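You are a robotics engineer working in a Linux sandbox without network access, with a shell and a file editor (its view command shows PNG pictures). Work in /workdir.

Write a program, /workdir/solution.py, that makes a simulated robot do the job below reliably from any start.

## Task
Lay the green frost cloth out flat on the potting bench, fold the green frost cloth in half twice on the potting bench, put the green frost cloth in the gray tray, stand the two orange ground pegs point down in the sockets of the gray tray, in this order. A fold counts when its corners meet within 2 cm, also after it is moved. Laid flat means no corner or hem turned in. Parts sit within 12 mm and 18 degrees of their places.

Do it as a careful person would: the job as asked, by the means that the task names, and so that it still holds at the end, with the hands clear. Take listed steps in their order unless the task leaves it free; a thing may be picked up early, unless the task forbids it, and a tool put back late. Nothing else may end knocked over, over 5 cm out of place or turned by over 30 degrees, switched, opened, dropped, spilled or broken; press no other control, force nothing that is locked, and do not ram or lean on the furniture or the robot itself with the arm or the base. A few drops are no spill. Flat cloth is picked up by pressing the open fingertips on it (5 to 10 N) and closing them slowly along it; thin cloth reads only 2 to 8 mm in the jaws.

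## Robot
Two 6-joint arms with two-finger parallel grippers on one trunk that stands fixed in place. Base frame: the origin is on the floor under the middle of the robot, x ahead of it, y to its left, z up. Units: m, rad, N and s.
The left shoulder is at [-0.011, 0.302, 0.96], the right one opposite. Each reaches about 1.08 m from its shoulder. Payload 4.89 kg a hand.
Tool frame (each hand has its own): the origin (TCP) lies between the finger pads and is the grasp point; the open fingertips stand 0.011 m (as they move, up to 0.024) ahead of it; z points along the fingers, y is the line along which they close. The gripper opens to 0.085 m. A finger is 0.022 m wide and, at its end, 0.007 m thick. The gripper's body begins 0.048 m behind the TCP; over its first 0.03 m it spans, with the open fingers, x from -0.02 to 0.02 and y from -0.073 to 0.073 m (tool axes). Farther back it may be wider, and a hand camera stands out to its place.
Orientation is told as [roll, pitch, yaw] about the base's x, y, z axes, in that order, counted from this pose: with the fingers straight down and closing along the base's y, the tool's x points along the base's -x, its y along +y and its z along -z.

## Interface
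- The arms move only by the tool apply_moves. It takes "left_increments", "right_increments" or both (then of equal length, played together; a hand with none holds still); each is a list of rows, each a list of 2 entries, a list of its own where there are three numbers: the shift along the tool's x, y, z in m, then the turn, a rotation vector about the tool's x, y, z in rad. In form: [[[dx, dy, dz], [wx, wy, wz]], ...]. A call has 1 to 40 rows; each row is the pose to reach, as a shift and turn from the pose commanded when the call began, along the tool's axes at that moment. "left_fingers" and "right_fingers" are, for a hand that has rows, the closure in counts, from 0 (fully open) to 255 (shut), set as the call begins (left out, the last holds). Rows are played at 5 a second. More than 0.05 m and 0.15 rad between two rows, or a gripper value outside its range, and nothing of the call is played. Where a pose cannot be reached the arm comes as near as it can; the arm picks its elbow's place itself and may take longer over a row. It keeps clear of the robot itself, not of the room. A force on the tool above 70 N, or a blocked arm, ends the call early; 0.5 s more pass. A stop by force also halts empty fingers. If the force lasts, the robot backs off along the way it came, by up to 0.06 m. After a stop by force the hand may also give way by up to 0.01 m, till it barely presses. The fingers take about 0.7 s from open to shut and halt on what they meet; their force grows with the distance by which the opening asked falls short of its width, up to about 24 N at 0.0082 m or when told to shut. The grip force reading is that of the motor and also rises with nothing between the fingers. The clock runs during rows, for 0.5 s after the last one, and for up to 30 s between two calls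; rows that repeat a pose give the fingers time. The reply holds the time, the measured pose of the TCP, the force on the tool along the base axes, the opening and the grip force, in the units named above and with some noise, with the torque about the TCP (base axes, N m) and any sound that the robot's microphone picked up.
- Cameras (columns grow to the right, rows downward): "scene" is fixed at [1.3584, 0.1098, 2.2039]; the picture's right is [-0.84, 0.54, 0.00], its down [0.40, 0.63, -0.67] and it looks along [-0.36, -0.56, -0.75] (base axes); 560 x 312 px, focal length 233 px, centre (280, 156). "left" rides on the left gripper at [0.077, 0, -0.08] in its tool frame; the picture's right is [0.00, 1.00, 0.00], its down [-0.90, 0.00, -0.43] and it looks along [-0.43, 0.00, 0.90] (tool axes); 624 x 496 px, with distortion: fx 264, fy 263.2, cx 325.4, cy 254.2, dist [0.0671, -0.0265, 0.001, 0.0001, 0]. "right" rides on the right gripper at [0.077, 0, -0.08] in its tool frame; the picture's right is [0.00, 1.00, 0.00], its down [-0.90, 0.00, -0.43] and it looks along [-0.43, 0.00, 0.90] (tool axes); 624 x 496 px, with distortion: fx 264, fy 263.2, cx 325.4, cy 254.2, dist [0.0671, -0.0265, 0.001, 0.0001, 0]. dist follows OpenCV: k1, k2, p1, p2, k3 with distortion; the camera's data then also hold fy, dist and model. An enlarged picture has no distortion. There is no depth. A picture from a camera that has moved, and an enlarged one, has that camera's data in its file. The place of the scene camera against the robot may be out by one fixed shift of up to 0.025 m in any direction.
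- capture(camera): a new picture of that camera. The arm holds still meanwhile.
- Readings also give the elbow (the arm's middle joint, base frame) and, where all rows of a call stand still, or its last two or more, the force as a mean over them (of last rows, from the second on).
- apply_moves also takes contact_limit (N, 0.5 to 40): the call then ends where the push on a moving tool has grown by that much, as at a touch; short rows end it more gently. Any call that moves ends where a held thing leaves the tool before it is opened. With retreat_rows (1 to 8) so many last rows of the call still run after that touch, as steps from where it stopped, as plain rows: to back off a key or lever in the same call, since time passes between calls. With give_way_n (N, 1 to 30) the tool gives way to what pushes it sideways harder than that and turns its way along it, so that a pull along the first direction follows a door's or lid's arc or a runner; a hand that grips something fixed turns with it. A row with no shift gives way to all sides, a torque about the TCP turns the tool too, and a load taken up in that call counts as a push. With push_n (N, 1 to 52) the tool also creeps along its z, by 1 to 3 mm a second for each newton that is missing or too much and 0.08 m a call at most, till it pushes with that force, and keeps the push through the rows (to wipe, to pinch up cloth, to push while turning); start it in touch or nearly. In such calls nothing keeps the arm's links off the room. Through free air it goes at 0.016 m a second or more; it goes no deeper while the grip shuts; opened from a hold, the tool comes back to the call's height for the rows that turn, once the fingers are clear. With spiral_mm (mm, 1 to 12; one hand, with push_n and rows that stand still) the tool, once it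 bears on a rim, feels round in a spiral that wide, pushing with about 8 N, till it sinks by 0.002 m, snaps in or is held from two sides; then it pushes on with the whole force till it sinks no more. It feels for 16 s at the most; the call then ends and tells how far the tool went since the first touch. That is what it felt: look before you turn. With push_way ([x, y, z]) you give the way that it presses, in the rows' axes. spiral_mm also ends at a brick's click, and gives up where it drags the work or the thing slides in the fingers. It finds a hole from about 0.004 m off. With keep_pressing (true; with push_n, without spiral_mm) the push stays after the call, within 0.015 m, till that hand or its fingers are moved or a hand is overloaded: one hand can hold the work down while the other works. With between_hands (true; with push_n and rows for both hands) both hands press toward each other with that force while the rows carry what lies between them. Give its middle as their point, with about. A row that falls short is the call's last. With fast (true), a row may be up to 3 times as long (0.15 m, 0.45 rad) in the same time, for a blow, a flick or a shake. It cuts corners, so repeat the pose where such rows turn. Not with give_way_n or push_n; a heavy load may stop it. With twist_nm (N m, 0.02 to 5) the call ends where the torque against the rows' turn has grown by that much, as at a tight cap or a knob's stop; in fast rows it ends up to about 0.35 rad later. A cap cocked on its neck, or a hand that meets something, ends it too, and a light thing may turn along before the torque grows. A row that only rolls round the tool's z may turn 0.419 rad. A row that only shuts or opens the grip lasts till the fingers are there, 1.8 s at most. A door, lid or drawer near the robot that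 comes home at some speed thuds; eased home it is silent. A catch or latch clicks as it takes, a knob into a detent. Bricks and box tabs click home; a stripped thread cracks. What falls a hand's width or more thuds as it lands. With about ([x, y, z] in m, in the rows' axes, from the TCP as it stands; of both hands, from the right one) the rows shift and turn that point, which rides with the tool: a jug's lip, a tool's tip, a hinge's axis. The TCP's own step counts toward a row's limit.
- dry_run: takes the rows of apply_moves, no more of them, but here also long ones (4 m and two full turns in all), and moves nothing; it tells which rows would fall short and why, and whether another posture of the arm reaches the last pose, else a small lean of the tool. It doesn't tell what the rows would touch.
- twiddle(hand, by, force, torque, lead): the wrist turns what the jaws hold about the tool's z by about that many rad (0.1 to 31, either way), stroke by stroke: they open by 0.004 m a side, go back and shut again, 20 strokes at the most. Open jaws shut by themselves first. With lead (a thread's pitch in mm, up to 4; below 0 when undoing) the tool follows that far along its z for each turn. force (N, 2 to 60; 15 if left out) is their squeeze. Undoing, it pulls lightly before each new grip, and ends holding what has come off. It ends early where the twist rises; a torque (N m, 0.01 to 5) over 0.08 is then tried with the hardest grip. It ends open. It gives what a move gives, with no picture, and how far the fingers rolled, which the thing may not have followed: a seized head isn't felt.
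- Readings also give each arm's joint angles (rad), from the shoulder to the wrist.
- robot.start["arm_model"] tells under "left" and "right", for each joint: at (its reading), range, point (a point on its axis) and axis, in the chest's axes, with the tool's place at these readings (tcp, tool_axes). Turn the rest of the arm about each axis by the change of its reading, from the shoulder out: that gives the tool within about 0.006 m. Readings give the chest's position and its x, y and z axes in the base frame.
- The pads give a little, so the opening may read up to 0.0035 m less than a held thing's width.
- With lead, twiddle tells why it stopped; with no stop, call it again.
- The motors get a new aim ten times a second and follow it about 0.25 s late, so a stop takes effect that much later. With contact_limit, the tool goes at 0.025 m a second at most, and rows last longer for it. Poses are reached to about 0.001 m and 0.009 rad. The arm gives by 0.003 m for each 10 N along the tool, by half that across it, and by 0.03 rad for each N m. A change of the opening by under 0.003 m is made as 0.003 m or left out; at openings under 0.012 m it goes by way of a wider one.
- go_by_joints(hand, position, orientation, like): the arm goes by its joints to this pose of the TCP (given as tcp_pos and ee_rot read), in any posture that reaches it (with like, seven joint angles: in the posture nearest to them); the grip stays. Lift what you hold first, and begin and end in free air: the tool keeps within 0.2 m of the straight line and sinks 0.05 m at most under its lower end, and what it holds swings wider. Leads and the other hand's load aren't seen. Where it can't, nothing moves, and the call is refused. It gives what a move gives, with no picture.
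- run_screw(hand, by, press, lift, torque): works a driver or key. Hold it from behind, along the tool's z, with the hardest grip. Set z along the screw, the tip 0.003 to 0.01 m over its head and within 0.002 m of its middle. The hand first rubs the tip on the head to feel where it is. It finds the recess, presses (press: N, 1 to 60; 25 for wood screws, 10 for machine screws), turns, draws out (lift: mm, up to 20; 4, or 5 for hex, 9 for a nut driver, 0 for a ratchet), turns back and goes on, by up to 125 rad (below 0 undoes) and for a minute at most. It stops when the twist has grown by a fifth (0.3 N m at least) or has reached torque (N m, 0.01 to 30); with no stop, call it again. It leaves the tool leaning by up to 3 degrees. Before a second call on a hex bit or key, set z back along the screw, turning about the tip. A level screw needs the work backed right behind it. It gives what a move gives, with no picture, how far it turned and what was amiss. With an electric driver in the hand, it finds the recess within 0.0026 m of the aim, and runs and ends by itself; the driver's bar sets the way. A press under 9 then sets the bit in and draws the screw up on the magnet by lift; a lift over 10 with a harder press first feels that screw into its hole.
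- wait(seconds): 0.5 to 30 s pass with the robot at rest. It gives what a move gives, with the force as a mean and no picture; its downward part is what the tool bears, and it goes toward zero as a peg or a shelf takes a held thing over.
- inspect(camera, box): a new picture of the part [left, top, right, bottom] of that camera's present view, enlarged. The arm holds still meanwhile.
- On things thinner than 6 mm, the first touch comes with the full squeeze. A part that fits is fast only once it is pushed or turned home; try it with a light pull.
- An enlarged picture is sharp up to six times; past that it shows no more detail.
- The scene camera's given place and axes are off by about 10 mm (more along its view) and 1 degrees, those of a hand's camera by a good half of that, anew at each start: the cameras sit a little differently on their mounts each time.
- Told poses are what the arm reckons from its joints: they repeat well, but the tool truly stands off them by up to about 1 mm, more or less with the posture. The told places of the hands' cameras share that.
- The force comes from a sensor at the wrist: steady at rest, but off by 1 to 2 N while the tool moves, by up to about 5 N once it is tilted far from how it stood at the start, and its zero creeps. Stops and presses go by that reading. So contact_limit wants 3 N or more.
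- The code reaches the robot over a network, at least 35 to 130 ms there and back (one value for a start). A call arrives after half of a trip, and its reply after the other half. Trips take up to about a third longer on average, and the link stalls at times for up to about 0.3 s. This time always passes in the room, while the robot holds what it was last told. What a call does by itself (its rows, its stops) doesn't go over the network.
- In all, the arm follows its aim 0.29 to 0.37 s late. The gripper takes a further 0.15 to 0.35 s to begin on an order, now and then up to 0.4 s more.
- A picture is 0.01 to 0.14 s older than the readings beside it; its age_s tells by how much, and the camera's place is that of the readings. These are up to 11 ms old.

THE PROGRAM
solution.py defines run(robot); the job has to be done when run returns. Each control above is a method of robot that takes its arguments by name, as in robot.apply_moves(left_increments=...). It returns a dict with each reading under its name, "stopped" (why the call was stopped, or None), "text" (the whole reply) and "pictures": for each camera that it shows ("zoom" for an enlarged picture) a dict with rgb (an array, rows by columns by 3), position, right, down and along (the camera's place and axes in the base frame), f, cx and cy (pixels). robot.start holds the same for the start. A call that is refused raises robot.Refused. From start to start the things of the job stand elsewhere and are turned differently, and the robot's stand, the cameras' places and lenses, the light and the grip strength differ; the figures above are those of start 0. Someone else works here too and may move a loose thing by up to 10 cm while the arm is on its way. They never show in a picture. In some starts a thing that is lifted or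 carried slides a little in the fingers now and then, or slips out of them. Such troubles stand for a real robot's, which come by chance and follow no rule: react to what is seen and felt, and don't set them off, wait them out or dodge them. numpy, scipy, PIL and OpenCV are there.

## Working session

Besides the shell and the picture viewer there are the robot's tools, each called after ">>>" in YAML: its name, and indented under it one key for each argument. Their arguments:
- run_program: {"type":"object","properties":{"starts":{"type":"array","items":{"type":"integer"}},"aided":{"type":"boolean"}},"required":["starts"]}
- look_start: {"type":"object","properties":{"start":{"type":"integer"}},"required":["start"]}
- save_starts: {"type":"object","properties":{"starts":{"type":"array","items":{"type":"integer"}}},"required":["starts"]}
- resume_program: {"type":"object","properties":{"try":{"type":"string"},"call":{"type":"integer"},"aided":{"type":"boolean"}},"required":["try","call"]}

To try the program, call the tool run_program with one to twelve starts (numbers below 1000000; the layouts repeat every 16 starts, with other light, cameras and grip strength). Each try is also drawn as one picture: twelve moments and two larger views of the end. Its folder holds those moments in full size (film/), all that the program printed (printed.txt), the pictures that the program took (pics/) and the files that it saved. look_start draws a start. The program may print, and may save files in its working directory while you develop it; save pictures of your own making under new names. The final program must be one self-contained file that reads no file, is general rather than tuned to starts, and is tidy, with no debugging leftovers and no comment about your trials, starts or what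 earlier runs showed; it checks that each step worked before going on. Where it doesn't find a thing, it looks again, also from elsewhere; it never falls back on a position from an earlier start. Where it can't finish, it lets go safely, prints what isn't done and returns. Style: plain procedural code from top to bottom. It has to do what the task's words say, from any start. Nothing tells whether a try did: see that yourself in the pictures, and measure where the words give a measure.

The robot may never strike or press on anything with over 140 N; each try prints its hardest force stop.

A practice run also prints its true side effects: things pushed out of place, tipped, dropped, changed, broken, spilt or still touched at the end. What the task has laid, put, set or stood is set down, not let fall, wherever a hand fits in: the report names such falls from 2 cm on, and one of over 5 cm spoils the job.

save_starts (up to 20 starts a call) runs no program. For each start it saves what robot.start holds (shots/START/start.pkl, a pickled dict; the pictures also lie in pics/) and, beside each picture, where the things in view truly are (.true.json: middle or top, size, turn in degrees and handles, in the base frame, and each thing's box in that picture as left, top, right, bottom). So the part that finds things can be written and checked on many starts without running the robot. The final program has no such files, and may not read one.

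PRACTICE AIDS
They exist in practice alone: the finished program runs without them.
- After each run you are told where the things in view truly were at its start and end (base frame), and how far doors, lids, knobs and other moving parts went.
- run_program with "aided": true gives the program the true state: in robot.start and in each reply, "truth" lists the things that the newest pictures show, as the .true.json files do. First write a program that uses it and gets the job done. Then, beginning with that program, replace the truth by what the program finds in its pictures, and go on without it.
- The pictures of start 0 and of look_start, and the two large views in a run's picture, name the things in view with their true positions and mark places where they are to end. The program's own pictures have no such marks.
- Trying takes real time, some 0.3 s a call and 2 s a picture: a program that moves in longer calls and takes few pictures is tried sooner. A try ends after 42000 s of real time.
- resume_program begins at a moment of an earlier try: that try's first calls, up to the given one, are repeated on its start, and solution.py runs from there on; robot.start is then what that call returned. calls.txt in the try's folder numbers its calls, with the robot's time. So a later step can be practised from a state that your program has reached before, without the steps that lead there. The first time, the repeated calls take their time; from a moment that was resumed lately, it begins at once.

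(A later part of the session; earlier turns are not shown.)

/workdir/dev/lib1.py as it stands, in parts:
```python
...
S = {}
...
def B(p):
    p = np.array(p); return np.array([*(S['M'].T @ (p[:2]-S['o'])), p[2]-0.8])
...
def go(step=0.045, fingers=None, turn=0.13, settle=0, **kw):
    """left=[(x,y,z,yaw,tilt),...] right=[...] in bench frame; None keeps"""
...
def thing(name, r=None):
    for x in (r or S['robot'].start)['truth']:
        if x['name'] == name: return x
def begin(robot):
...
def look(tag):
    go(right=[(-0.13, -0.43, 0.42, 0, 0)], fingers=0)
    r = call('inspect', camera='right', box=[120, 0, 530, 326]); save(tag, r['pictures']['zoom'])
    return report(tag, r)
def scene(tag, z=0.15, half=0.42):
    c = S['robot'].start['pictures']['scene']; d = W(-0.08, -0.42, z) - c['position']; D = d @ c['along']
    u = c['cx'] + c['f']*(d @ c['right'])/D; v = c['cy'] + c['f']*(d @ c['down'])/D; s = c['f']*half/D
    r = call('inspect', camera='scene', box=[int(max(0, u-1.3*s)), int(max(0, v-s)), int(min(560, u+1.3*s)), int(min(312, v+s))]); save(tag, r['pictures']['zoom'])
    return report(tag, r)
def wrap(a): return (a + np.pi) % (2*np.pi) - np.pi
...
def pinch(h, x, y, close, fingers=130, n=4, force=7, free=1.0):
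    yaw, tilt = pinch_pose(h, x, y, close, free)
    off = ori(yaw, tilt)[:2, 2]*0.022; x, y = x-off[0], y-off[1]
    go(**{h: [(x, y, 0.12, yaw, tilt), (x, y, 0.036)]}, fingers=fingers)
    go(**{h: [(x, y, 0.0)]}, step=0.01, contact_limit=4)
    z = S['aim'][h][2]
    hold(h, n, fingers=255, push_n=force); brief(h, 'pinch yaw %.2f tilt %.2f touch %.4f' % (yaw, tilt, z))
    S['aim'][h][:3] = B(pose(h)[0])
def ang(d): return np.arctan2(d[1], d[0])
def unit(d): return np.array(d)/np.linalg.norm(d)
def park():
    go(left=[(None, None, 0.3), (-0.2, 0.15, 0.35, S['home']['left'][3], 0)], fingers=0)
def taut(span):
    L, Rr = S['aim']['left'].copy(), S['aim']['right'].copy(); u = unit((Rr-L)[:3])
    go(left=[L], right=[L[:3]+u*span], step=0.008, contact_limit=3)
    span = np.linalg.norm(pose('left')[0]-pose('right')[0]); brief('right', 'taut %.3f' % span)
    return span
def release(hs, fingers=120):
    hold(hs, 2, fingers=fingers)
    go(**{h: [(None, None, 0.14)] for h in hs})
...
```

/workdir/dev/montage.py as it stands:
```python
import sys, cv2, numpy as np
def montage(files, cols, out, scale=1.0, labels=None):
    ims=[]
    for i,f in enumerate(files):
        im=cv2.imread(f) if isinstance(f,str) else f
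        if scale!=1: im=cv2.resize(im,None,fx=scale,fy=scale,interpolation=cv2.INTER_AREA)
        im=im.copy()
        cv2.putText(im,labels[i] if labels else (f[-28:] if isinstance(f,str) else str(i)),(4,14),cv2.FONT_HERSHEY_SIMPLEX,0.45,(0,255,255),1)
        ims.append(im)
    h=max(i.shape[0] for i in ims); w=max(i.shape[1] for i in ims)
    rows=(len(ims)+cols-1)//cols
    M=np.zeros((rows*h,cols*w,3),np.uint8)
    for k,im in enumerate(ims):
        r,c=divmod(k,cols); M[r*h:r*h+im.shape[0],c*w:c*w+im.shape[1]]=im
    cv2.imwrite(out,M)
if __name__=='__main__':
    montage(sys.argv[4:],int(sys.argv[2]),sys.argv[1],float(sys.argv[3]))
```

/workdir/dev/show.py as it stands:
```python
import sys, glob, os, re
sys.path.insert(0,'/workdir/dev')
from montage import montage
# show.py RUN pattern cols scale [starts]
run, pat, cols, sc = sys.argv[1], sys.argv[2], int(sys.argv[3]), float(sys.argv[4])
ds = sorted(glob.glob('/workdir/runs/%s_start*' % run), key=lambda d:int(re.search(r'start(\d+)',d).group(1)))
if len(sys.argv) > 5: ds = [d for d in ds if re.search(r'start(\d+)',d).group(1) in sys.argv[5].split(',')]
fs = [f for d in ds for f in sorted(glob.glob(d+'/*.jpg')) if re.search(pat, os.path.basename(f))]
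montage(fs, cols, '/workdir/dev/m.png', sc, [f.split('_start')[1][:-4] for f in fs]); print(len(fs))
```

>>> run_program:
  starts: [0,1,2,4,5,8,9,11,15]
  aided: true

```text
start 0: the program ran to its end; ended at 98 s after 45 calls; force stops 0; side effects: none; picture: runs/005_start0/film.png
truly, at the start (base frame, m): green frost cloth middle [0.709, -0.462, 0.825], its own corners [[0.666, -0.348, 0.801], [0.603, -0.456, 0.816], [0.807, -0.57, 0.801], [0.782, -0.418, 0.804]], 20% lying open; potting bench top [1.11, 0.11, 0.8], turned -90.0 degrees; gray tray top [0.864, -0.05, 0.817], turned -90.0 degrees; orange ground peg middle [0.637, 0.018, 0.82], turned 180.0 degrees; orange ground peg middle [0.637, -0.118, 0.82], turned 0.0 degrees
truly, at the end (base frame, m): green frost cloth middle [0.698, -0.686, 0.818], its own corners [[0.552, -0.71, 0.784], [0.618, -0.598, 0.805], [0.665, -0.703, 0.812], [0.663, -0.741, 0.813]], 21% lying open; potting bench top [1.11, 0.11, 0.8], turned -90.0 degrees; gray tray top [0.864, -0.05, 0.817], turned -90.0 degrees; orange ground peg middle [0.637, 0.018, 0.82], turned 180.0 degrees; orange ground peg middle [0.637, -0.118, 0.82], turned 0.0 degrees; frost kit board middle [0.812, -0.05, 0.806], turned -90.0 degrees; gray tray middle [0.851, -0.05, 0.838], turned -90.0 degrees; potting scoop middle [0.864, 0.268, 0.821], turned -93.0 degrees; ball of twine middle [0.972, 0.19, 0.835], turned -89.0 degrees
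truly, parts that move: small spray bottle trigger turns from 0 (shut) to 20 (open) degrees: -0 at the start, -0 to -0 on the way, -0 at the end

start 1: the program ran to its end; ended at 91 s after 45 calls; force stops 0; side effects: none; picture: runs/005_start1/film.png
truly, at the start (base frame, m): green frost cloth middle [0.34, -0.665, 0.82], its own corners [[0.395, -0.575, 0.801], [0.279, -0.554, 0.814], [0.28, -0.793, 0.806], [0.451, -0.769, 0.801]], 28% lying open; potting bench top [1.04, -0.459, 0.8], turned -135.0 degrees; gray tray top [0.752, -0.399, 0.817], turned -135.0 degrees; orange ground peg middle [0.64, -0.19, 0.82], turned 135.0 degrees; orange ground peg middle [0.544, -0.286, 0.82], turned -45.0 degrees
truly, at the end (base frame, m): green frost cloth middle [0.355, -0.535, 0.814], its own corners [[0.361, -0.476, 0.801], [0.49, -0.35, 0.801], [0.318, -0.565, 0.801], [0.128, -0.686, 0.802]], 32% lying open; gray tray top [0.752, -0.399, 0.817], turned -135.0 degrees; orange ground peg middle [0.64, -0.19, 0.82], turned 135.0 degrees; orange ground peg middle [0.544, -0.286, 0.82], turned -45.0 degrees; frost kit board middle [0.716, -0.362, 0.806], turned -135.0 degrees; gray tray middle [0.743, -0.389, 0.838], turned -135.0 degrees
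truly, parts that move: small spray bottle trigger turns from 0 (shut) to 20 (open) degrees: -0 at the start, -0 to -0 on the way, -0 at the end

start 2: the program ran to its end; ended at 90 s after 45 calls; force stops 0; side effects: none; picture: runs/005_start2/film.png
truly, at the start (base frame, m): green frost cloth middle [0.59, -0.19, 0.827], its own corners [[0.567, -0.079, 0.801], [0.491, -0.189, 0.806], [0.673, -0.289, 0.801], [0.718, -0.173, 0.801]], 21% lying open; potting bench top [1.01, 0.41, 0.8], turned -90.0 degrees; gray tray top [0.764, 0.25, 0.817], turned -90.0 degrees; orange ground peg middle [0.537, 0.318, 0.82], turned 180.0 degrees; orange ground peg middle [0.537, 0.182, 0.82], turned 0.0 degrees; frost kit board middle [0.712, 0.25, 0.806], turned -90.0 degrees; gray tray middle [0.751, 0.25, 0.838], turned -90.0 degrees
truly, at the end (base frame, m): green frost cloth middle [0.596, 0.017, 0.815], its own corners [[0.582, 0.116, 0.817], [0.534, 0.086, 0.819], [0.622, -0.02, 0.801], [0.498, -0.194, 0.801]], 32% lying open; potting bench top [1.01, 0.41, 0.8], turned -90.0 degrees; gray tray top [0.764, 0.25, 0.817], turned -90.0 degrees; orange ground peg middle [0.537, 0.318, 0.82], turned -180.0 degrees; orange ground peg middle [0.537, 0.182, 0.82], turned 0.0 degrees; frost kit board middle [0.712, 0.25, 0.806], turned -90.0 degrees; gray tray middle [0.751, 0.25, 0.838], turned -90.0 degrees; potting scoop middle [0.749, 0.57, 0.821], turned -102.0 degrees
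truly, parts that move: small spray bottle trigger turns from 0 (shut) to 20 (open) degrees: -0 at the start, -0 to -0 on the way, -0 at the end

start 4: the program ran to its end; ended at 96 s after 45 calls; force stops 0; side effects: none; picture: runs/005_start4/film.png
truly, at the start (base frame, m): green frost cloth middle [0.629, -0.268, 0.825], its own corners [[0.604, -0.145, 0.801], [0.53, -0.251, 0.806], [0.702, -0.376, 0.801], [0.691, -0.293, 0.84]], 23% lying open; potting bench top [0.96, 0.36, 0.8], turned -90.0 degrees; gray tray top [0.714, 0.2, 0.817], turned -90.0 degrees; orange ground peg middle [0.487, 0.268, 0.82], turned 180.0 degrees; orange ground peg middle [0.487, 0.132, 0.82], turned 0.0 degrees; small spray bottle trigger middle [0.78, -0.614, 0.98], turned to -0.0 degrees (shut 0.0, open 20.0); small spray bottle middle [0.77, -0.585, 0.912], turned 110.0 degrees; frost kit board middle [0.662, 0.2, 0.806], turned -90.0 degrees; gray tray middle [0.701, 0.2, 0.838], turned -90.0 degrees
truly, at the end (base frame, m): green frost cloth middle [0.556, -0.07, 0.814], its own corners [[0.551, 0.036, 0.807], [0.485, 0.007, 0.801], [0.535, -0.058, 0.801], [0.522, -0.208, 0.802]], 26% lying open; potting bench top [0.96, 0.36, 0.8], turned -90.0 degrees; gray tray top [0.714, 0.2, 0.817], turned -90.0 degrees; orange ground peg middle [0.487, 0.268, 0.82], turned -180.0 degrees; orange ground peg middle [0.487, 0.132, 0.82], turned 0.0 degrees; frost kit board middle [0.662, 0.2, 0.806], turned -90.0 degrees; gray tray middle [0.701, 0.2, 0.838], turned -90.0 degrees; potting scoop middle [0.702, 0.529, 0.821], turned -78.0 degrees
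truly, parts that move: small spray bottle trigger turns from 0 (shut) to 20 (open) degrees: -0 at the start, -0 to -0 on the way, -0 at the end

start 5: the program ran to its end; ended at 92 s after 45 calls; force stops 0; side effects: none; picture: runs/005_start5/film.png
truly, at the start (base frame, m): green frost cloth middle [0.781, -0.205, 0.826], its own corners [[0.776, -0.092, 0.801], [0.669, -0.17, 0.813], [0.824, -0.338, 0.801], [0.79, -0.154, 0.869]], 18% lying open; potting bench top [1.16, 0.36, 0.8], turned -90.0 degrees; gray tray top [0.914, 0.2, 0.817], turned -90.0 degrees; orange ground peg middle [0.687, 0.268, 0.82], turned 180.0 degrees; orange ground peg middle [0.687, 0.132, 0.82], turned 0.0 degrees; frost kit board middle [0.862, 0.2, 0.806], turned -90.0 degrees
truly, at the end (base frame, m): green frost cloth middle [0.778, -0.09, 0.812], its own corners [[0.832, 0.07, 0.834], [0.675, 0.012, 0.801], [0.775, 0.016, 0.801], [0.687, -0.309, 0.801]], 30% lying open; potting bench top [1.16, 0.36, 0.8], turned -90.0 degrees; gray tray top [0.914, 0.2, 0.817], turned -90.0 degrees; orange ground peg middle [0.687, 0.268, 0.82], turned 180.0 degrees; orange ground peg middle [0.687, 0.132, 0.82], turned 0.0 degrees; frost kit board middle [0.862, 0.2, 0.806], turned -90.0 degrees; gray tray middle [0.901, 0.2, 0.838], turned -90.0 degrees; potting scoop middle [0.923, 0.543, 0.821], turned -87.0 degrees
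truly, parts that move: small spray bottle trigger turns from 0 (shut) to 20 (open) degrees: -0 at the start, -0 to -0 on the way, -0 at the end

start 8: the program ran to its end; ended at 88 s after 45 calls; force stops 0; side effects: none; picture: runs/005_start8/film.png
truly, at the start (base frame, m): green frost cloth middle [0.63, -0.073, 0.824], its own corners [[0.604, 0.037, 0.801], [0.529, -0.065, 0.811], [0.716, -0.177, 0.801], [0.753, -0.036, 0.801]], 22% lying open; potting bench top [0.96, 0.46, 0.8], turned -90.0 degrees; gray tray top [0.714, 0.3, 0.817], turned -90.0 degrees; orange ground peg middle [0.487, 0.368, 0.82], turned 180.0 degrees; orange ground peg middle [0.487, 0.232, 0.82], turned 0.0 degrees; frost kit board middle [0.662, 0.3, 0.806], turned -90.0 degrees; gray tray middle [0.701, 0.3, 0.838], turned -90.0 degrees
truly, at the end (base frame, m): green frost cloth middle [0.585, -0.34, 0.814], its own corners [[0.483, -0.338, 0.801], [0.533, -0.321, 0.801], [0.507, -0.244, 0.805], [0.462, -0.325, 0.823]], 20% lying open; potting bench top [0.96, 0.46, 0.8], turned -90.0 degrees; gray tray top [0.715, 0.3, 0.817], turned -90.0 degrees; orange ground peg middle [0.487, 0.368, 0.82], turned 180.0 degrees; orange ground peg middle [0.487, 0.232, 0.82], turned 0.0 degrees; frost kit board middle [0.662, 0.3, 0.806], turned -90.0 degrees; gray tray middle [0.701, 0.3, 0.838], turned -90.0 degrees; potting scoop middle [0.702, 0.635, 0.821], turned -89.0 degrees; ball of twine middle [0.821, 0.528, 0.835], turned -81.0 degrees
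truly, parts that move: small spray bottle trigger turns from 0 (shut) to 20 (open) degrees: -0 at the start, -0 to -0 on the way, -0 at the end

start 9: the program ran to its end; ended at 97 s after 45 calls; force stops 0; side effects: none; picture: runs/005_start9/film.png
truly, at the start (base frame, m): green frost cloth middle [0.403, -0.529, 0.823], its own corners [[0.45, -0.435, 0.801], [0.331, -0.432, 0.813], [0.396, -0.646, 0.805], [0.426, -0.566, 0.842]], 21% lying open; gray tray top [0.823, -0.328, 0.817], turned -135.0 degrees; orange ground peg middle [0.711, -0.119, 0.82], turned 135.0 degrees; orange ground peg middle [0.615, -0.216, 0.82], turned -45.0 degrees; small spray bottle middle [0.308, -0.923, 0.912], turned 65.0 degrees
truly, at the end (base frame, m): green frost cloth middle [0.517, -0.412, 0.815], its own corners [[0.581, -0.321, 0.811], [0.554, -0.304, 0.819], [0.512, -0.311, 0.801], [0.314, -0.537, 0.81]], 24% lying open; gray tray top [0.823, -0.328, 0.817], turned -135.0 degrees; orange ground peg middle [0.711, -0.119, 0.82], turned 135.0 degrees; orange ground peg middle [0.615, -0.216, 0.82], turned -45.0 degrees; frost kit board middle [0.786, -0.291, 0.806], turned -135.0 degrees; gray tray middle [0.814, -0.319, 0.838], turned -135.0 degrees; potting scoop middle [1.019, -0.108, 0.821], turned -138.0 degrees; ball of twine middle [1.058, -0.23, 0.835], turned -112.0 degrees
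truly, parts that move: small spray bottle trigger turns from 0 (shut) to 20 (open) degrees: -0 at the start, -0 to -0 on the way, -0 at the end

start 11: the program ran to its end; ended at 93 s after 45 calls; force stops 0; side effects: none; picture: runs/005_start11/film.png
truly, at the start (base frame, m): green frost cloth middle [0.374, -0.087, 0.828], its own corners [[0.309, 0.017, 0.801], [0.263, -0.108, 0.814], [0.476, -0.192, 0.801], [0.367, -0.023, 0.859]], 17% lying open; potting bench top [0.76, 0.46, 0.8], turned -90.0 degrees; gray tray top [0.514, 0.3, 0.817], turned -90.0 degrees; orange ground peg middle [0.287, 0.368, 0.82], turned 180.0 degrees; orange ground peg middle [0.287, 0.232, 0.82], turned 0.0 degrees; pouch top middle [0.819, 0.343, 0.927]; gray tray middle [0.501, 0.3, 0.838], turned -90.0 degrees; small spray bottle middle [0.57, -0.485, 0.912], turned 110.0 degrees; mycorrhizae pouch middle [0.759, 0.378, 0.854], turned -121.0 degrees; frost kit board middle [0.462, 0.3, 0.806], turned -90.0 degrees; ball of twine middle [0.612, 0.514, 0.835], turned -90.0 degrees; potting scoop middle [0.5, 0.57, 0.821], turned -80.0 degrees
truly, at the end (base frame, m): green frost cloth middle [0.375, 0.038, 0.814], its own corners [[0.34, 0.131, 0.831], [0.282, 0.132, 0.801], [0.39, 0.113, 0.801], [0.342, -0.153, 0.801]], 26% lying open; potting bench top [0.76, 0.46, 0.8], turned -90.0 degrees; gray tray top [0.514, 0.3, 0.817], turned -90.0 degrees; orange ground peg middle [0.287, 0.368, 0.82], turned 180.0 degrees; orange ground peg middle [0.287, 0.232, 0.82], turned 0.0 degrees; frost kit board middle [0.462, 0.3, 0.806], turned -90.0 degrees; potting scoop middle [0.5, 0.57, 0.821], turned -80.0 degrees; gray tray middle [0.501,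 0.3, 0.838], turned -90.0 degrees; ball of twine middle [0.612, 0.514, 0.835], turned -90.0 degrees
truly, parts that move: small spray bottle trigger turns from 0 (shut) to 20 (open) degrees: -0 at the start, -0 to -0 on the way, -0 at the end

start 15: the program ran to its end; ended at 95 s after 45 calls; force stops 0; side effects: none; picture: runs/005_start15/film.png
truly, at the start (base frame, m): green frost cloth middle [0.499, -0.212, 0.826], its own corners [[0.478, -0.095, 0.801], [0.395, -0.194, 0.815], [0.569, -0.316, 0.801], [0.605, -0.175, 0.801]], 21% lying open; gray tray top [0.664, 0.25, 0.817], turned -90.0 degrees; orange ground peg middle [0.437, 0.318, 0.82], turned 180.0 degrees; orange ground peg middle [0.437, 0.182, 0.82], turned 0.0 degrees; gray tray middle [0.651, 0.25, 0.838], turned -90.0 degrees; frost kit board middle [0.612, 0.25, 0.806], turned -90.0 degrees; small spray bottle trigger middle [0.73, -0.564, 0.98], turned to -0.0 degrees (shut 0.0, open 20.0); small spray bottle middle [0.72, -0.535, 0.912], turned 110.0 degrees
truly, at the end (base frame, m): green frost cloth middle [0.478, -0.394, 0.812], its own corners [[0.379, -0.39, 0.803], [0.549, -0.162, 0.801], [0.459, -0.479, 0.801], [0.432, -0.509, 0.801]], 31% lying open; gray tray top [0.664, 0.25, 0.817], turned -90.0 degrees; orange ground peg middle [0.437, 0.318, 0.82], turned 180.0 degrees; orange ground peg middle [0.437, 0.182, 0.82], turned 0.0 degrees; frost kit board middle [0.612, 0.25, 0.806], turned -90.0 degrees; gray tray middle [0.651, 0.25, 0.838], turned -90.0 degrees; potting scoop middle [0.652, 0.538, 0.821], turned -105.0 degrees
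truly, parts that move: small spray bottle trigger turns from 0 (shut) to 20 (open) degrees: -0 at the start, -0 to -0 on the way, -0 at the end
```

```bash
cd /workdir; grep -E "short|stopped|taut|flat" runs/005_start*/log.txt | sed 's/runs.005_start//; s/.log.txt//' | cut -c1-170; python3 dev/show.py 005 'kite|tri|flat' 6 0.5
```

```text
0:  50.9  206 taut 0.550 right [-0.1988 -0.7405  0.3106] F [-0.7, -0.4, -0.1] open 0.0024
0:  79.5  369 taut 0.440 right [-0.1996 -0.6302  0.3901] F [0.0, 0.4, -0.6] open 0.0027
0:  97.7  448 flat open 0.21 top 0.866 [[-312, -660, -16], [-246, -548, 5], [-199, -653, 12], [-201, -691, 13]] sides [0.119, 0.132, 0.115, 0.038] 
1:  46.6  183   short left [-0.188 -0.19   0.267] [-0.2   -0.19   0.31   0.323  0.4  ]
1:  46.6  183   short right [-0.168 -0.657  0.28 ] [-0.2   -0.66   0.31   0.323 -0.   ]
1:  47.3  187   stopped apply_moves stopped in row 1 (left hand): the arm was blocked (arm near the other arm); the commanded pose is now the measured one
1:  47.3  187 taut 0.468 right [-0.1681 -0.6575  0.2796] F [-0.1, 0.5, -0.8] open 0.0017
1:  48.1  192   stopped apply_moves stopped in row 1 (left hand): the arm was blocked (arm near the other arm); the commanded pose is now the measured one
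1:  69.7  347   stopped apply_moves stopped in row 3 (right hand): the held thing left the tool; the commanded pose is now the measured one
1:  78.2  407 taut 0.440 right [-0.1428 -0.6203  0.1257] F [0.4, 0.3, -0.1] open 0.0
1:  79.4  416   short left [-0.244 -0.19   0.195] [-0.27  -0.19   0.38   1.109  0.4  ]
1:  79.4  416   short right [-0.179 -0.621  0.197] [-0.27  -0.624  0.38  -1.657 -0.   ]
1:  80.3  422   short left [-0.242 -0.19   0.198] [-0.13  -0.19   0.14   1.109  0.4  ]
1:  80.3  422   short right [-0.159 -0.623  0.294] [-0.13  -0.624  0.14  -1.657 -0.   ]
1:  85.9  450   short left [-0.235 -0.19   0.129] [-0.235 -0.19   0.14   1.109  0.4  ]
1:  87.4  451   short left [-0.234 -0.19   0.129] [-0.2    0.15   0.35   0.785  0.   ]
1:  90.9  455 flat open 0.32 top 0.862 [[-222, -331, 1], [-220, -151, 1], [-190, -424, 1], [-238, -644, 2]] sides [0.314, 0.18, 0.275, 0.225] 
11:  50.1  210 taut 0.550 right [-0.1991 -0.7399  0.3104] F [-0.1, 1.8, -0.1] open 0.0019
11:  51.4  217   short right [-0.26  -0.733  0.311] [-0.27  -0.732  0.31   0.261 -0.   ]
11:  54.9  240   short right [-0.222 -0.732  0.043] [-0.235 -0.732  0.04   0.261 -0.   ]
11:  78.1  365 taut 0.440 right [-0.1997 -0.6298  0.3907] F [-0.2, 0.5, -0.3] open 0.0
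11:  92.8  422 flat open 0.26 top 0.86 [[-174, -169, 31], [-232, -168, 1], [-124, -187, 1], [-172, -453, 1]] sides [0.286, 0.065, 0.11, 0.27] 
15:  48.7  208 taut 0.550 right [-0.2    -0.7401  0.3101] F [0.2, 0.1, -0.1] open 0.0019
15:  72.9  342   stopped apply_moves stopped in row 4 (right hand): the held thing left the tool; the commanded pose is now the measured one
15:  79.7  349 taut 0.440 right [-0.2197 -0.6302  0.1466] F [0.4, -0.2, 0.4] open 0.0
15:  95.3  379 flat open 0.31 top 0.86 [[-285, -640, 3], [-115, -412, 1], [-205, -729, 1], [-232, -759, 1]] sides [0.13, 0.284, 0.33, 0.04] 
2:  50.8  247 taut 0.515 right [-0.1998 -0.7061  0.31  ] F [0.0, 2.0, -0.8] open 0.0029
2:  70.0  360   stopped apply_moves stopped in row 3 (right hand): the held thing left the tool; the commanded pose is now the measured one
2:  74.8  386 taut 0.440 right [-0.0986 -0.6083  0.1165] F [-0.1, 0.2, -0.8] open 0.0
2:  89.7  445 flat open 0.32 top 0.858 [[-182, -134, 17], [-230, -164, 19], [-142, -270, 1], [-266, -444, 1]] sides [0.322, 0.057, 0.139, 0.214] 
4:  51.6  204 taut 0.550 right [-0.1993 -0.7399  0.3094] F [0.3, 2.2, -0.3] open 0.0023
4:  80.8  368 taut 0.440 right [-0.1995 -0.6304  0.3899] F [0.3, 0.7, -0.2] open 0.0004
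4:  95.5  419 flat open 0.26 top 0.862 [[-163, -164, 7], [-229, -193, 1], [-179, -258, 1], [-192, -408, 2]] sides [0.246, 0.072, 0.082, 0.151] 
5:  47.6  207 taut 0.550 right [-0.2006 -0.7404  0.3102] F [1.4, 1.4, 0.0] open 0.002
5:  77.9  378 taut 0.440 right [-0.1995 -0.6301  0.3899] F [0.8, 0.7, 0.4] open 0.0
5:  92.0  432 flat open 0.3 top 0.847 [[-82, -130, 34], [-239, -188, 1], [-139, -184, 1], [-227, -509, 1]] sides [0.407, 0.171, 0.1, 0.337] 
8:  47.1  195 taut 0.550 right [-0.2001 -0.7399  0.3099] F [0.1, 0.4, 0.3] open 0.0025
8:  74.0  353 taut 0.441 right [-0.2006 -0.6299  0.3901] F [0.1, 1.6, 1.2] open 0.0028
8:  88.0  424 flat open 0.2 top 0.858 [[-231, -638, 1], [-181, -621, 1], [-207, -544, 5], [-252, -625, 23]] sides [0.033, 0.053, 0.081, 0.094] 
9:  52.0  218 taut 0.550 right [-0.2    -0.74    0.3097] F [1.2, 0.2, 0.1] open 0.0015
9:  53.4  227   short left [-0.248 -0.19   0.31 ] [-0.27  -0.19   0.31   0.091  0.3  ]
9:  53.4  227   short right [-0.258 -0.734  0.309] [-0.27  -0.732  0.31   0.091 -0.   ]
9:  81.8  396 taut 0.440 right [-0.2003 -0.63    0.39  ] F [0.0, -0.4, 0.4] open 0.0
9:  97.0  463 flat open 0.24 top 0.855 [[-176, -166, 11], [-207, -173, 19], [-232, -208, 1], [-212, -508, 10]] sides [0.343, 0.033, 0.046, 0.301] 
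27
```

View /workdir/dev/m.png

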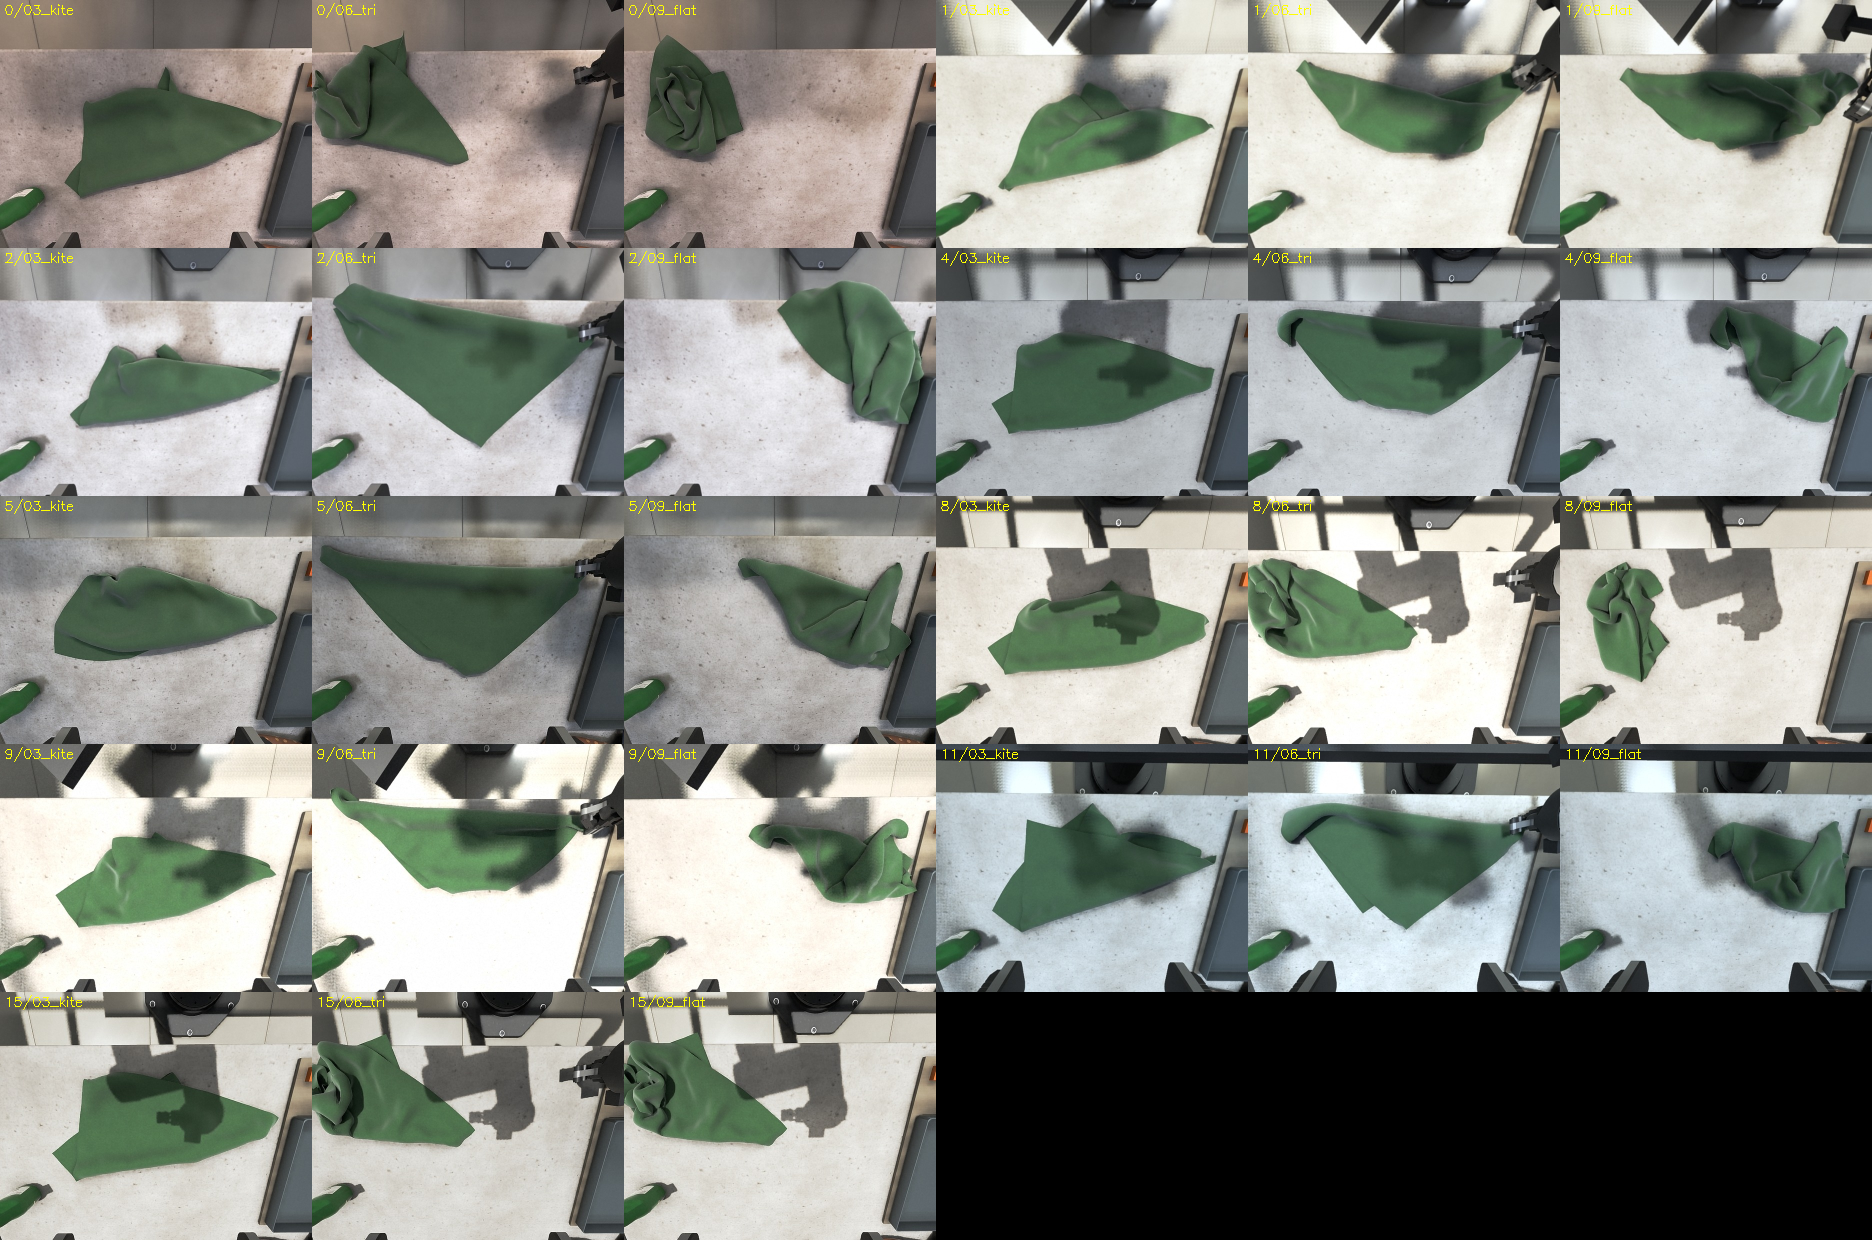

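```bash
cd /workdir
for s in 0 5 11 8; do echo == $s; grep -E "pinch|kite|tent|flung|tri" runs/005_start$s/log.txt | cut -c12-175 | sed 's/sides.*//'; done; python3 dev/show.py 005 'tent|05_flung' 6 0.5 2,4,5,9,11,1
```

```text
== 0
 pinch yaw -1.63 tilt -0.00 touch 0.0254 right [-0.2459 -0.407   0.0263] F [1.0, 1.6, 6.1] open 0.002
 kite open 0.47 top 0.836 [[-251, -413, 10], [-143, -154, 25], [-145, -557, 1], [11, -676, 2]] 
 pinch yaw 0.29 tilt -0.00 touch 0.0232 right [ 0.0064 -0.6607  0.025 ] F [-0.7, 1.6, 6.3] open 0.0024
 pinch yaw 0.29 tilt 0.20 touch 0.0279 left [-0.1423 -0.1694  0.0272] F [-0.8, 2.0, 8.1] open 0.0
 tent open 0.31 top 1.101 [[-304, -524, 17], [-60, -387, 3], [-222, -698, 1], [-196, -740, 297]] 
 flung open 0.3 top 0.887 [[-315, -554, 10], [-56, -431, 2], [-197, -703, 1], [-116, -731, 77]] 
 tri open 0.3 top 0.857 [[-315, -553, 10], [-56, -431, 2], [-204, -703, 1], [-225, -732, 34]] 
 pinch yaw -2.13 tilt -0.00 touch 0.0275 right [-0.2158 -0.6951  0.0297] F [-1.4, 0.3, 7.3] open 0.0041
 flung open 0.23 top 0.951 [[-310, -663, -11], [-237, -543, 18], [-142, -633, 78], [-117, -677, 89]] 
== 5
 pinch yaw 1.27 tilt -0.00 touch 0.0246 right [-0.2292 -0.3751  0.0277] F [1.7, -0.8, 7.7] open 0.0048
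 kite open 0.4 top 0.847 [[-211, -432, 16], [-132, -151, 8], [-159, -439, 1], [-52, -676, 1]] 
 pinch yaw 0.15 tilt -0.00 touch 0.0235 right [-0.0539 -0.6611  0.0263] F [1.1, -0.8, 7.5] open 0.002
 pinch yaw 0.15 tilt -0.00 touch 0.0386 left [-0.1289 -0.1659  0.0376] F [1.2, -0.9, 6.4] open 0.002
 tent open 0.27 top 1.098 [[-171, -421, 23], [-200, -190, 276], [-229, -504, 24], [-204, -742, 284]] 
 flung open 0.49 top 0.859 [[-20, -418, 1], [-130, -190, 36], [-69, -499, 1], [-133, -732, 44]] 
 tri open 0.51 top 0.828 [[-19, -422, 1], [-234, -191, 5], [-68, -499, 5], [-250, -721, 3]] 
 pinch yaw 1.47 tilt -0.00 touch 0.0267 right [-0.0823 -0.4977  0.0257] F [0.0, 0.4, 7.8] open 0.0
 flung open 0.3 top 0.921 [[-82, -130, 34], [-136, -197, 105], [-138, -184, 1], [-227, -509, 1]] 
== 11
 pinch yaw 1.76 tilt -0.00 touch 0.0268 right [-0.235  -0.4049  0.0286] F [1.8, -0.1, 7.1] open 0.0089
 kite open 0.46 top 0.836 [[-194, -475, 2], [-170, -164, 29], [-236, -575, 1], [-29, -691, 1]] 
 pinch yaw 0.26 tilt -0.00 touch 0.0240 right [-0.0329 -0.6756  0.0252] F [-7.3, -0.1, 33.2] open 0.0019
 pinch yaw 0.26 tilt -0.00 touch 0.0253 left [-0.1652 -0.1798  0.0267] F [0.3, -1.5, 5.6] open 0.0015
 tent open 0.2 top 1.111 [[-211, -421, 30], [-181, -172, 294], [-225, -543, 77], [-195, -745, 278]] 
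 flung open 0.4 top 0.871 [[-15, -424, 1], [-112, -173, 52], [15, -546, 1], [-126, -735, 37]] 
 tri open 0.51 top 0.837 [[14, -422, 1], [-218, -171, 21], [-23, -539, 1], [-188, -688, 3]] 
 pinch yaw 1.40 tilt -0.00 touch 0.0248 right [-0.0382 -0.5364  0.0253] F [-22.5, -2.7, 59.1] open 0.0
 flung open 0.26 top 0.931 [[-161, -183, 34], [-135, -165, 131], [-124, -187, 1], [-172, -453, 1]] 
== 8
 pinch yaw 1.49 tilt -0.00 touch 0.0246 right [-0.17   -0.3662  0.0255] F [-1.3, -0.2, 6.5] open 0.0019
 kite open 0.43 top 0.838 [[-178, -439, 2], [-139, -153, 1], [-165, -485, 3], [-74, -689, 1]] 
 pinch yaw 0.12 tilt -0.00 touch 0.0238 right [-0.0756 -0.6735  0.0258] F [-1.6, 1.1, 8.7] open 0.0025
 pinch yaw 0.12 tilt -0.00 touch 0.0378 left [-0.1374 -0.1678  0.0295] F [-0.1, 0.2, 0.5] open 0.0
 tent open 0.3 top 1.098 [[-225, -647, 37], [-112, -364, 7], [-230, -660, 56], [-198, -740, 284]] 
 flung open 0.33 top 0.862 [[-223, -687, 14], [-115, -393, 5], [-171, -737, 1], [-129, -732, 45]] 
 tri open 0.32 top 0.87 [[-236, -683, 3], [-115, -393, 6], [-218, -738, 1], [-228, -747, 18]] 
 pinch yaw 1.01 tilt -0.00 touch 0.0256 right [-0.2313 -0.7292  0.0283] F [-0.8, 1.7, 6.8] open 0.0031
 flung open 0.17 top 0.952 [[-227, -639, 1], [-178, -621, 5], [-130, -559, 68], [-135, -621, 135]] 
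12
```

View /workdir/dev/m.png

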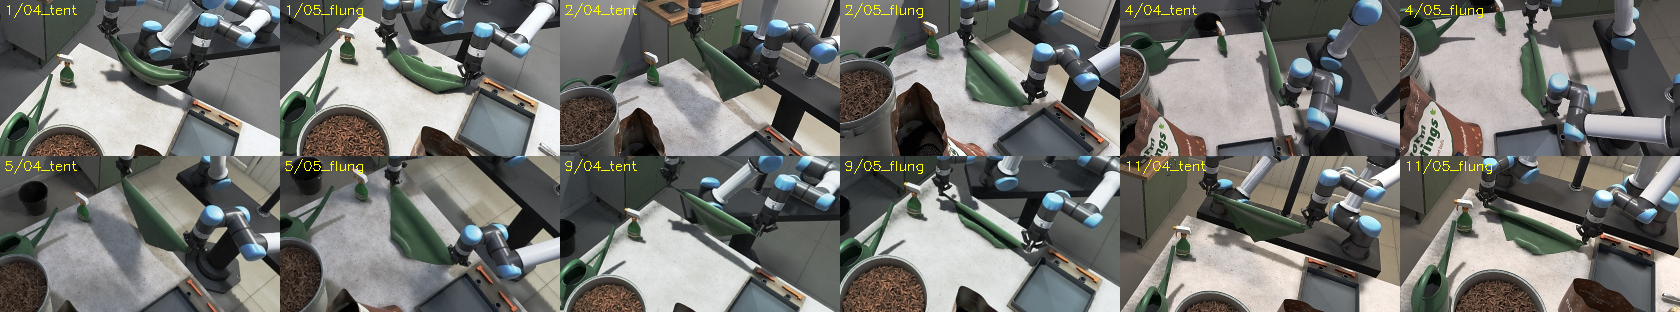

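```bash
cd /workdir; cat > dev/geo.py <<'E'
import numpy as np, cv2, json, pickle, glob
TR={0:(0.864,-0.05,0),1:(0.752,-0.399,-45),2:(0.764,0.25,0),3:(0.814,0.2,0),4:(0.714,0.2,0),5:(0.914,0.2,0),6:(0.764,0.25,0),7:(0.714,0.2,0),8:(0.714,0.3,0),9:(0.823,-0.328,-45),10:(0.714,0.35,0),11:(0.514,0.3,0),12:(0.714,0.3,0),13:(0.814,0.15,0),14:(0.864,0.25,0),15:(0.664,0.25,0)}
def Wb(n,P):
    x,y,a=TR[n%16]; a=np.radians(a); M=np.array([[np.cos(a),-np.sin(a),0],[np.sin(a),np.cos(a),0],[0,0,1]])
    return np.array(P,float)@M.T+[x,y,0.8]
def load(f):
    c=json.load(open(f.replace('.png','.json'))); c={k:np.array(v) if isinstance(v,list) else v for k,v in c.items()}
    c['rgb']=cv2.imread(f)[...,::-1].copy(); return c
def proj(c,P):
    d=np.array(P)-c['position']; z=d@c['along']; x=d@c['right']/z; y=d@c['down']/z
    if 'dist' in c:
        k1,k2,p1,p2,k3=c['dist']; r=x*x+y*y; s=1+k1*r+k2*r*r+k3*r**3
        x,y=x*s+2*p1*x*y+p2*(r+2*x*x), y*s+p1*(r+2*y*y)+2*p2*x*y
    return np.stack([c['cx']+c['f']*x, c['cy']+c.get('fy',c['f'])*y],-1)
def ray(c,uv):
    K=np.array([[c['f'],0,c['cx']],[0,c.get('fy',c['f']),c['cy']],[0,0,1]])
    x,y=cv2.undistortPoints(np.array([[uv]],float),K,c.get('dist',np.zeros(5)))[0,0]
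    return x*c['right']+y*c['down']+c['along']
E
python3 - <<'E'
import sys; sys.path.insert(0,'/workdir/dev')
from geo import *
from montage import montage
ims=[]
for n in (8,10,12,14,11,1):
    c=load(f'/workdir/shots/{n}/pics/000_scene.png')
    uv=proj(c,Wb(n,[0.15,-0.5,0.1])); 
    x0=int(np.clip(uv[0]-100,0,360)); y0=int(np.clip(uv[1]-75,0,162))
    im=cv2.resize(c['rgb'][y0:y0+150,x0:x0+200,::-1],None,fx=3,fy=3,interpolation=cv2.INTER_CUBIC)
    for x in np.arange(-0.2,0.51,0.1):
        for y in np.arange(-0.8,-0.09,0.1):
            p=(proj(c,Wb(n,[x,y,0]))-[x0,y0])*3+1
            cv2.circle(im,tuple(p.astype(int).tolist()),2,(0,0,255) if abs(x)>0.01 else (255,0,0),-1)
    ims.append(im); print(n,x0,y0)
montage(ims,3,'/workdir/dev/m.png')
E
```

```text
8 342 88
10 313 137
12 332 56
14 147 89
11 254 158
1 228 157
```

View /workdir/dev/m.png

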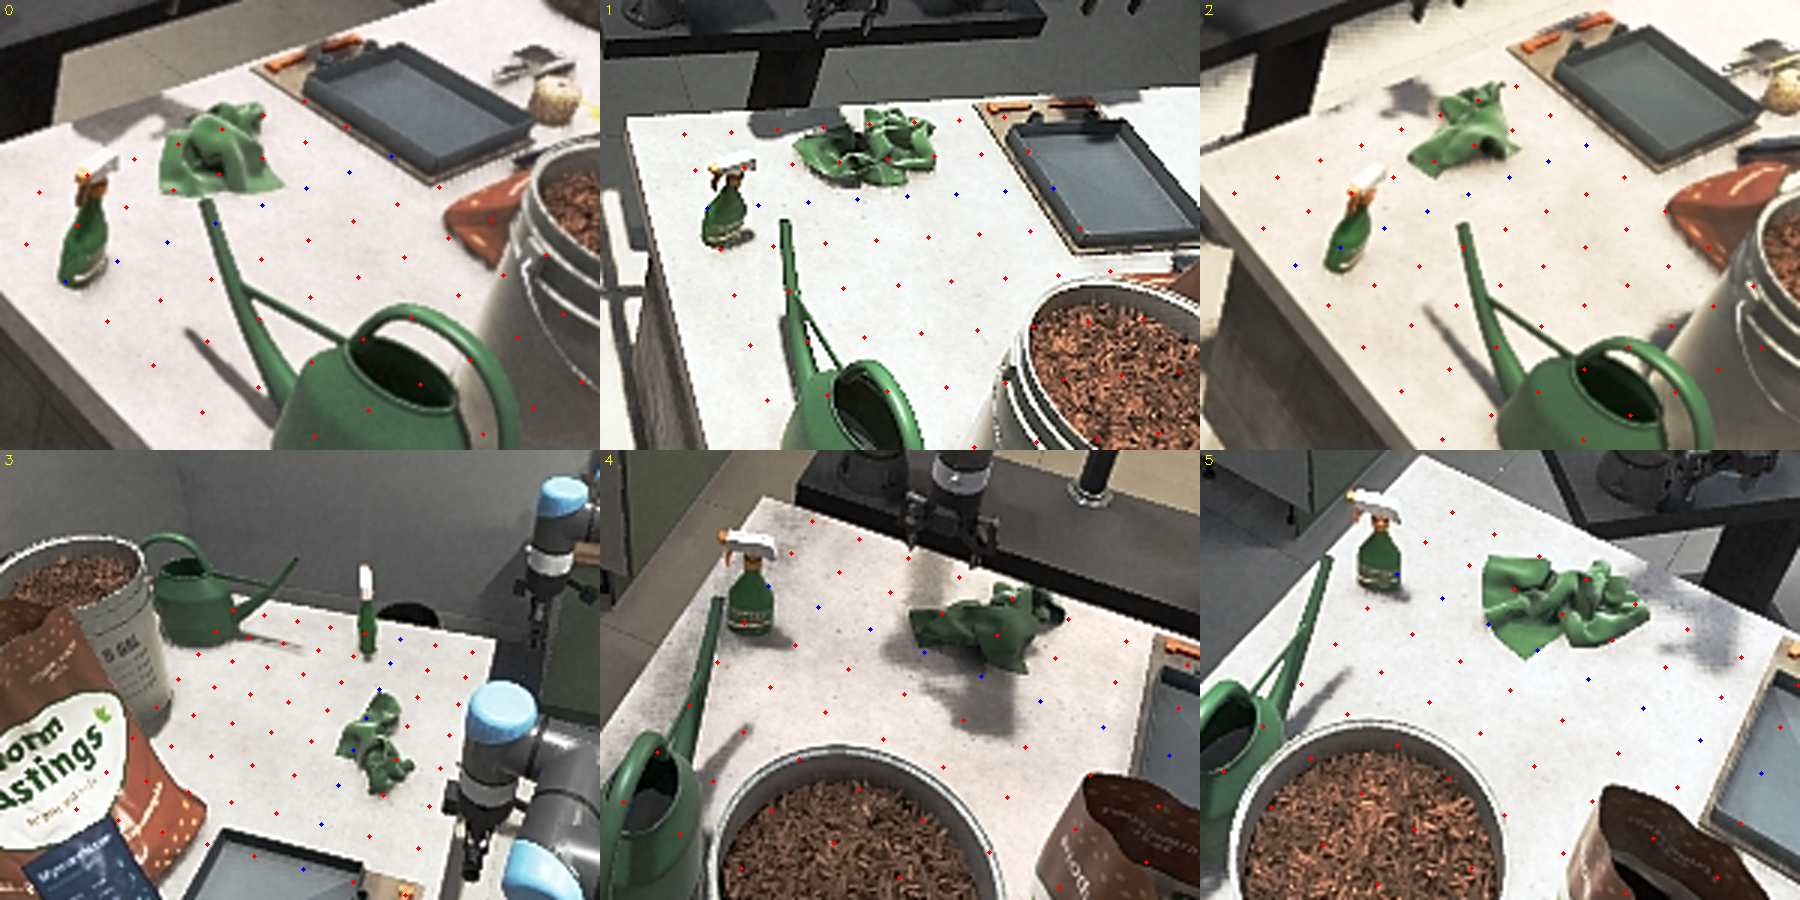

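```bash
cd /workdir; python3 - <<'E'
import sys; sys.path.insert(0,'/workdir/dev')
from geo import *
A=np.zeros((3,3));b=np.zeros(3)
for n,uv in ((8,(342+206/3,88+201/3)),(14,(147+297/3,89+110/3)),(10,(313+185/3,137+221/3)),(12,(332+263/3,56+225/3)),(1,(228+127/3,157+107/3))):
    c=load(f'/workdir/shots/{n}/pics/000_scene.png'); d=ray(c,uv); d/=np.linalg.norm(d)
    x,y,a=TR[n]; a=np.radians(a); M=np.array([[np.cos(a),-np.sin(a),0],[np.sin(a),np.cos(a),0],[0,0,1]])
    o=M.T@(c['position']-[x,y,0.8]); d=M.T@d; P=np.eye(3)-np.outer(d,d); A+=P; b+=P@o
print('spout',np.linalg.solve(A,b))
E
cat > dev/e5.py <<'E'
def corner(h, k, d, s=0.024, fingers=160):
    g = k[:2] + s*d
    pinch(h, g[0], g[1], ang(d)+np.pi/2, fingers=fingers)
def lay(yl, yr, depth, x0=0.2):
    def both(way, **kw): return go(left=[(x, yl, z) for x, z in way], right=[(x, yr, z) for x, z in way], **kw)
    both([(x0, depth+0.05)], settle=2)
    both([(x0-0.13, depth-0.05), (-0.225, 0.04)], step=0.03)
def run(robot):
    begin(robot)
    park()
    k = look('start'); c = B(thing('green frost cloth')['centre'])
    corner('right', k[1], unit((c-k[1])[:2]))
    go(right=[(None, None, 0.2), (-0.15, -0.6, 0.59), (-0.15, -0.84, 0.58)], settle=3)
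    go(right=[(-0.15, -0.64, 0.48), (-0.15, -0.23, 0.035)], step=0.035)
    release(['right'])
    k = look('kite')
    d = unit((k[1]-k[3])[:2])
    corner('right', k[3], d)
    corner('left', k[1], -d, fingers=110)
    go(left=[(None, None, 0.1), (0.0, -0.2, 0.32)], right=[(None, None, 0.1), (0.0, -0.68, 0.32)])
    span = taut(0.57)
    def both(way, **kw): return go(left=[(x, y, z) for x, y, z in way], right=[(x, y-span+0.008, z) for x, y, z in way], **kw)
    both([(0.14, -0.13, 0.33)], settle=2)
    scene('tent', 0.2)
    both([(0.0, -0.17, 0.22), (-0.22, -0.21, 0.04)], step=0.03)
    release(['right'])
    k = look('tri')
    i = 2 if k[2][0] > k[0][0] - 0.02 else 0
    d = unit(unit((k[1]-k[i])[:2]) + unit((k[3]-k[i])[:2]))
    corner('right', k[i], d)
    yl, yr = S['aim']['left'][3], S['aim']['right'][3] + wrap(np.pi/4 - ang(d))
    size = 0.44 if i == 2 else 0.36; z = 0.8-size+0.04
    go(left=[(None, None, 0.15), (0.0, -0.21, z, yl+np.pi/4)], right=[(None, None, 0.15), (0.0, -0.21-size+0.07, z, yr if abs(yr) < 2.7 else None)])
    span = taut(size+0.01)
    scene('sheet', 0.2)
    lay(-0.22, -0.22-span+0.006, 0.8-size, 0.24)
    release(['left', 'right'])
    park()
    k = look('flat')
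E
cat dev/lib1.py dev/e5.py > solution.py
```

```text
spout [ 0.23090825 -0.76140738  0.2749769 ]
```

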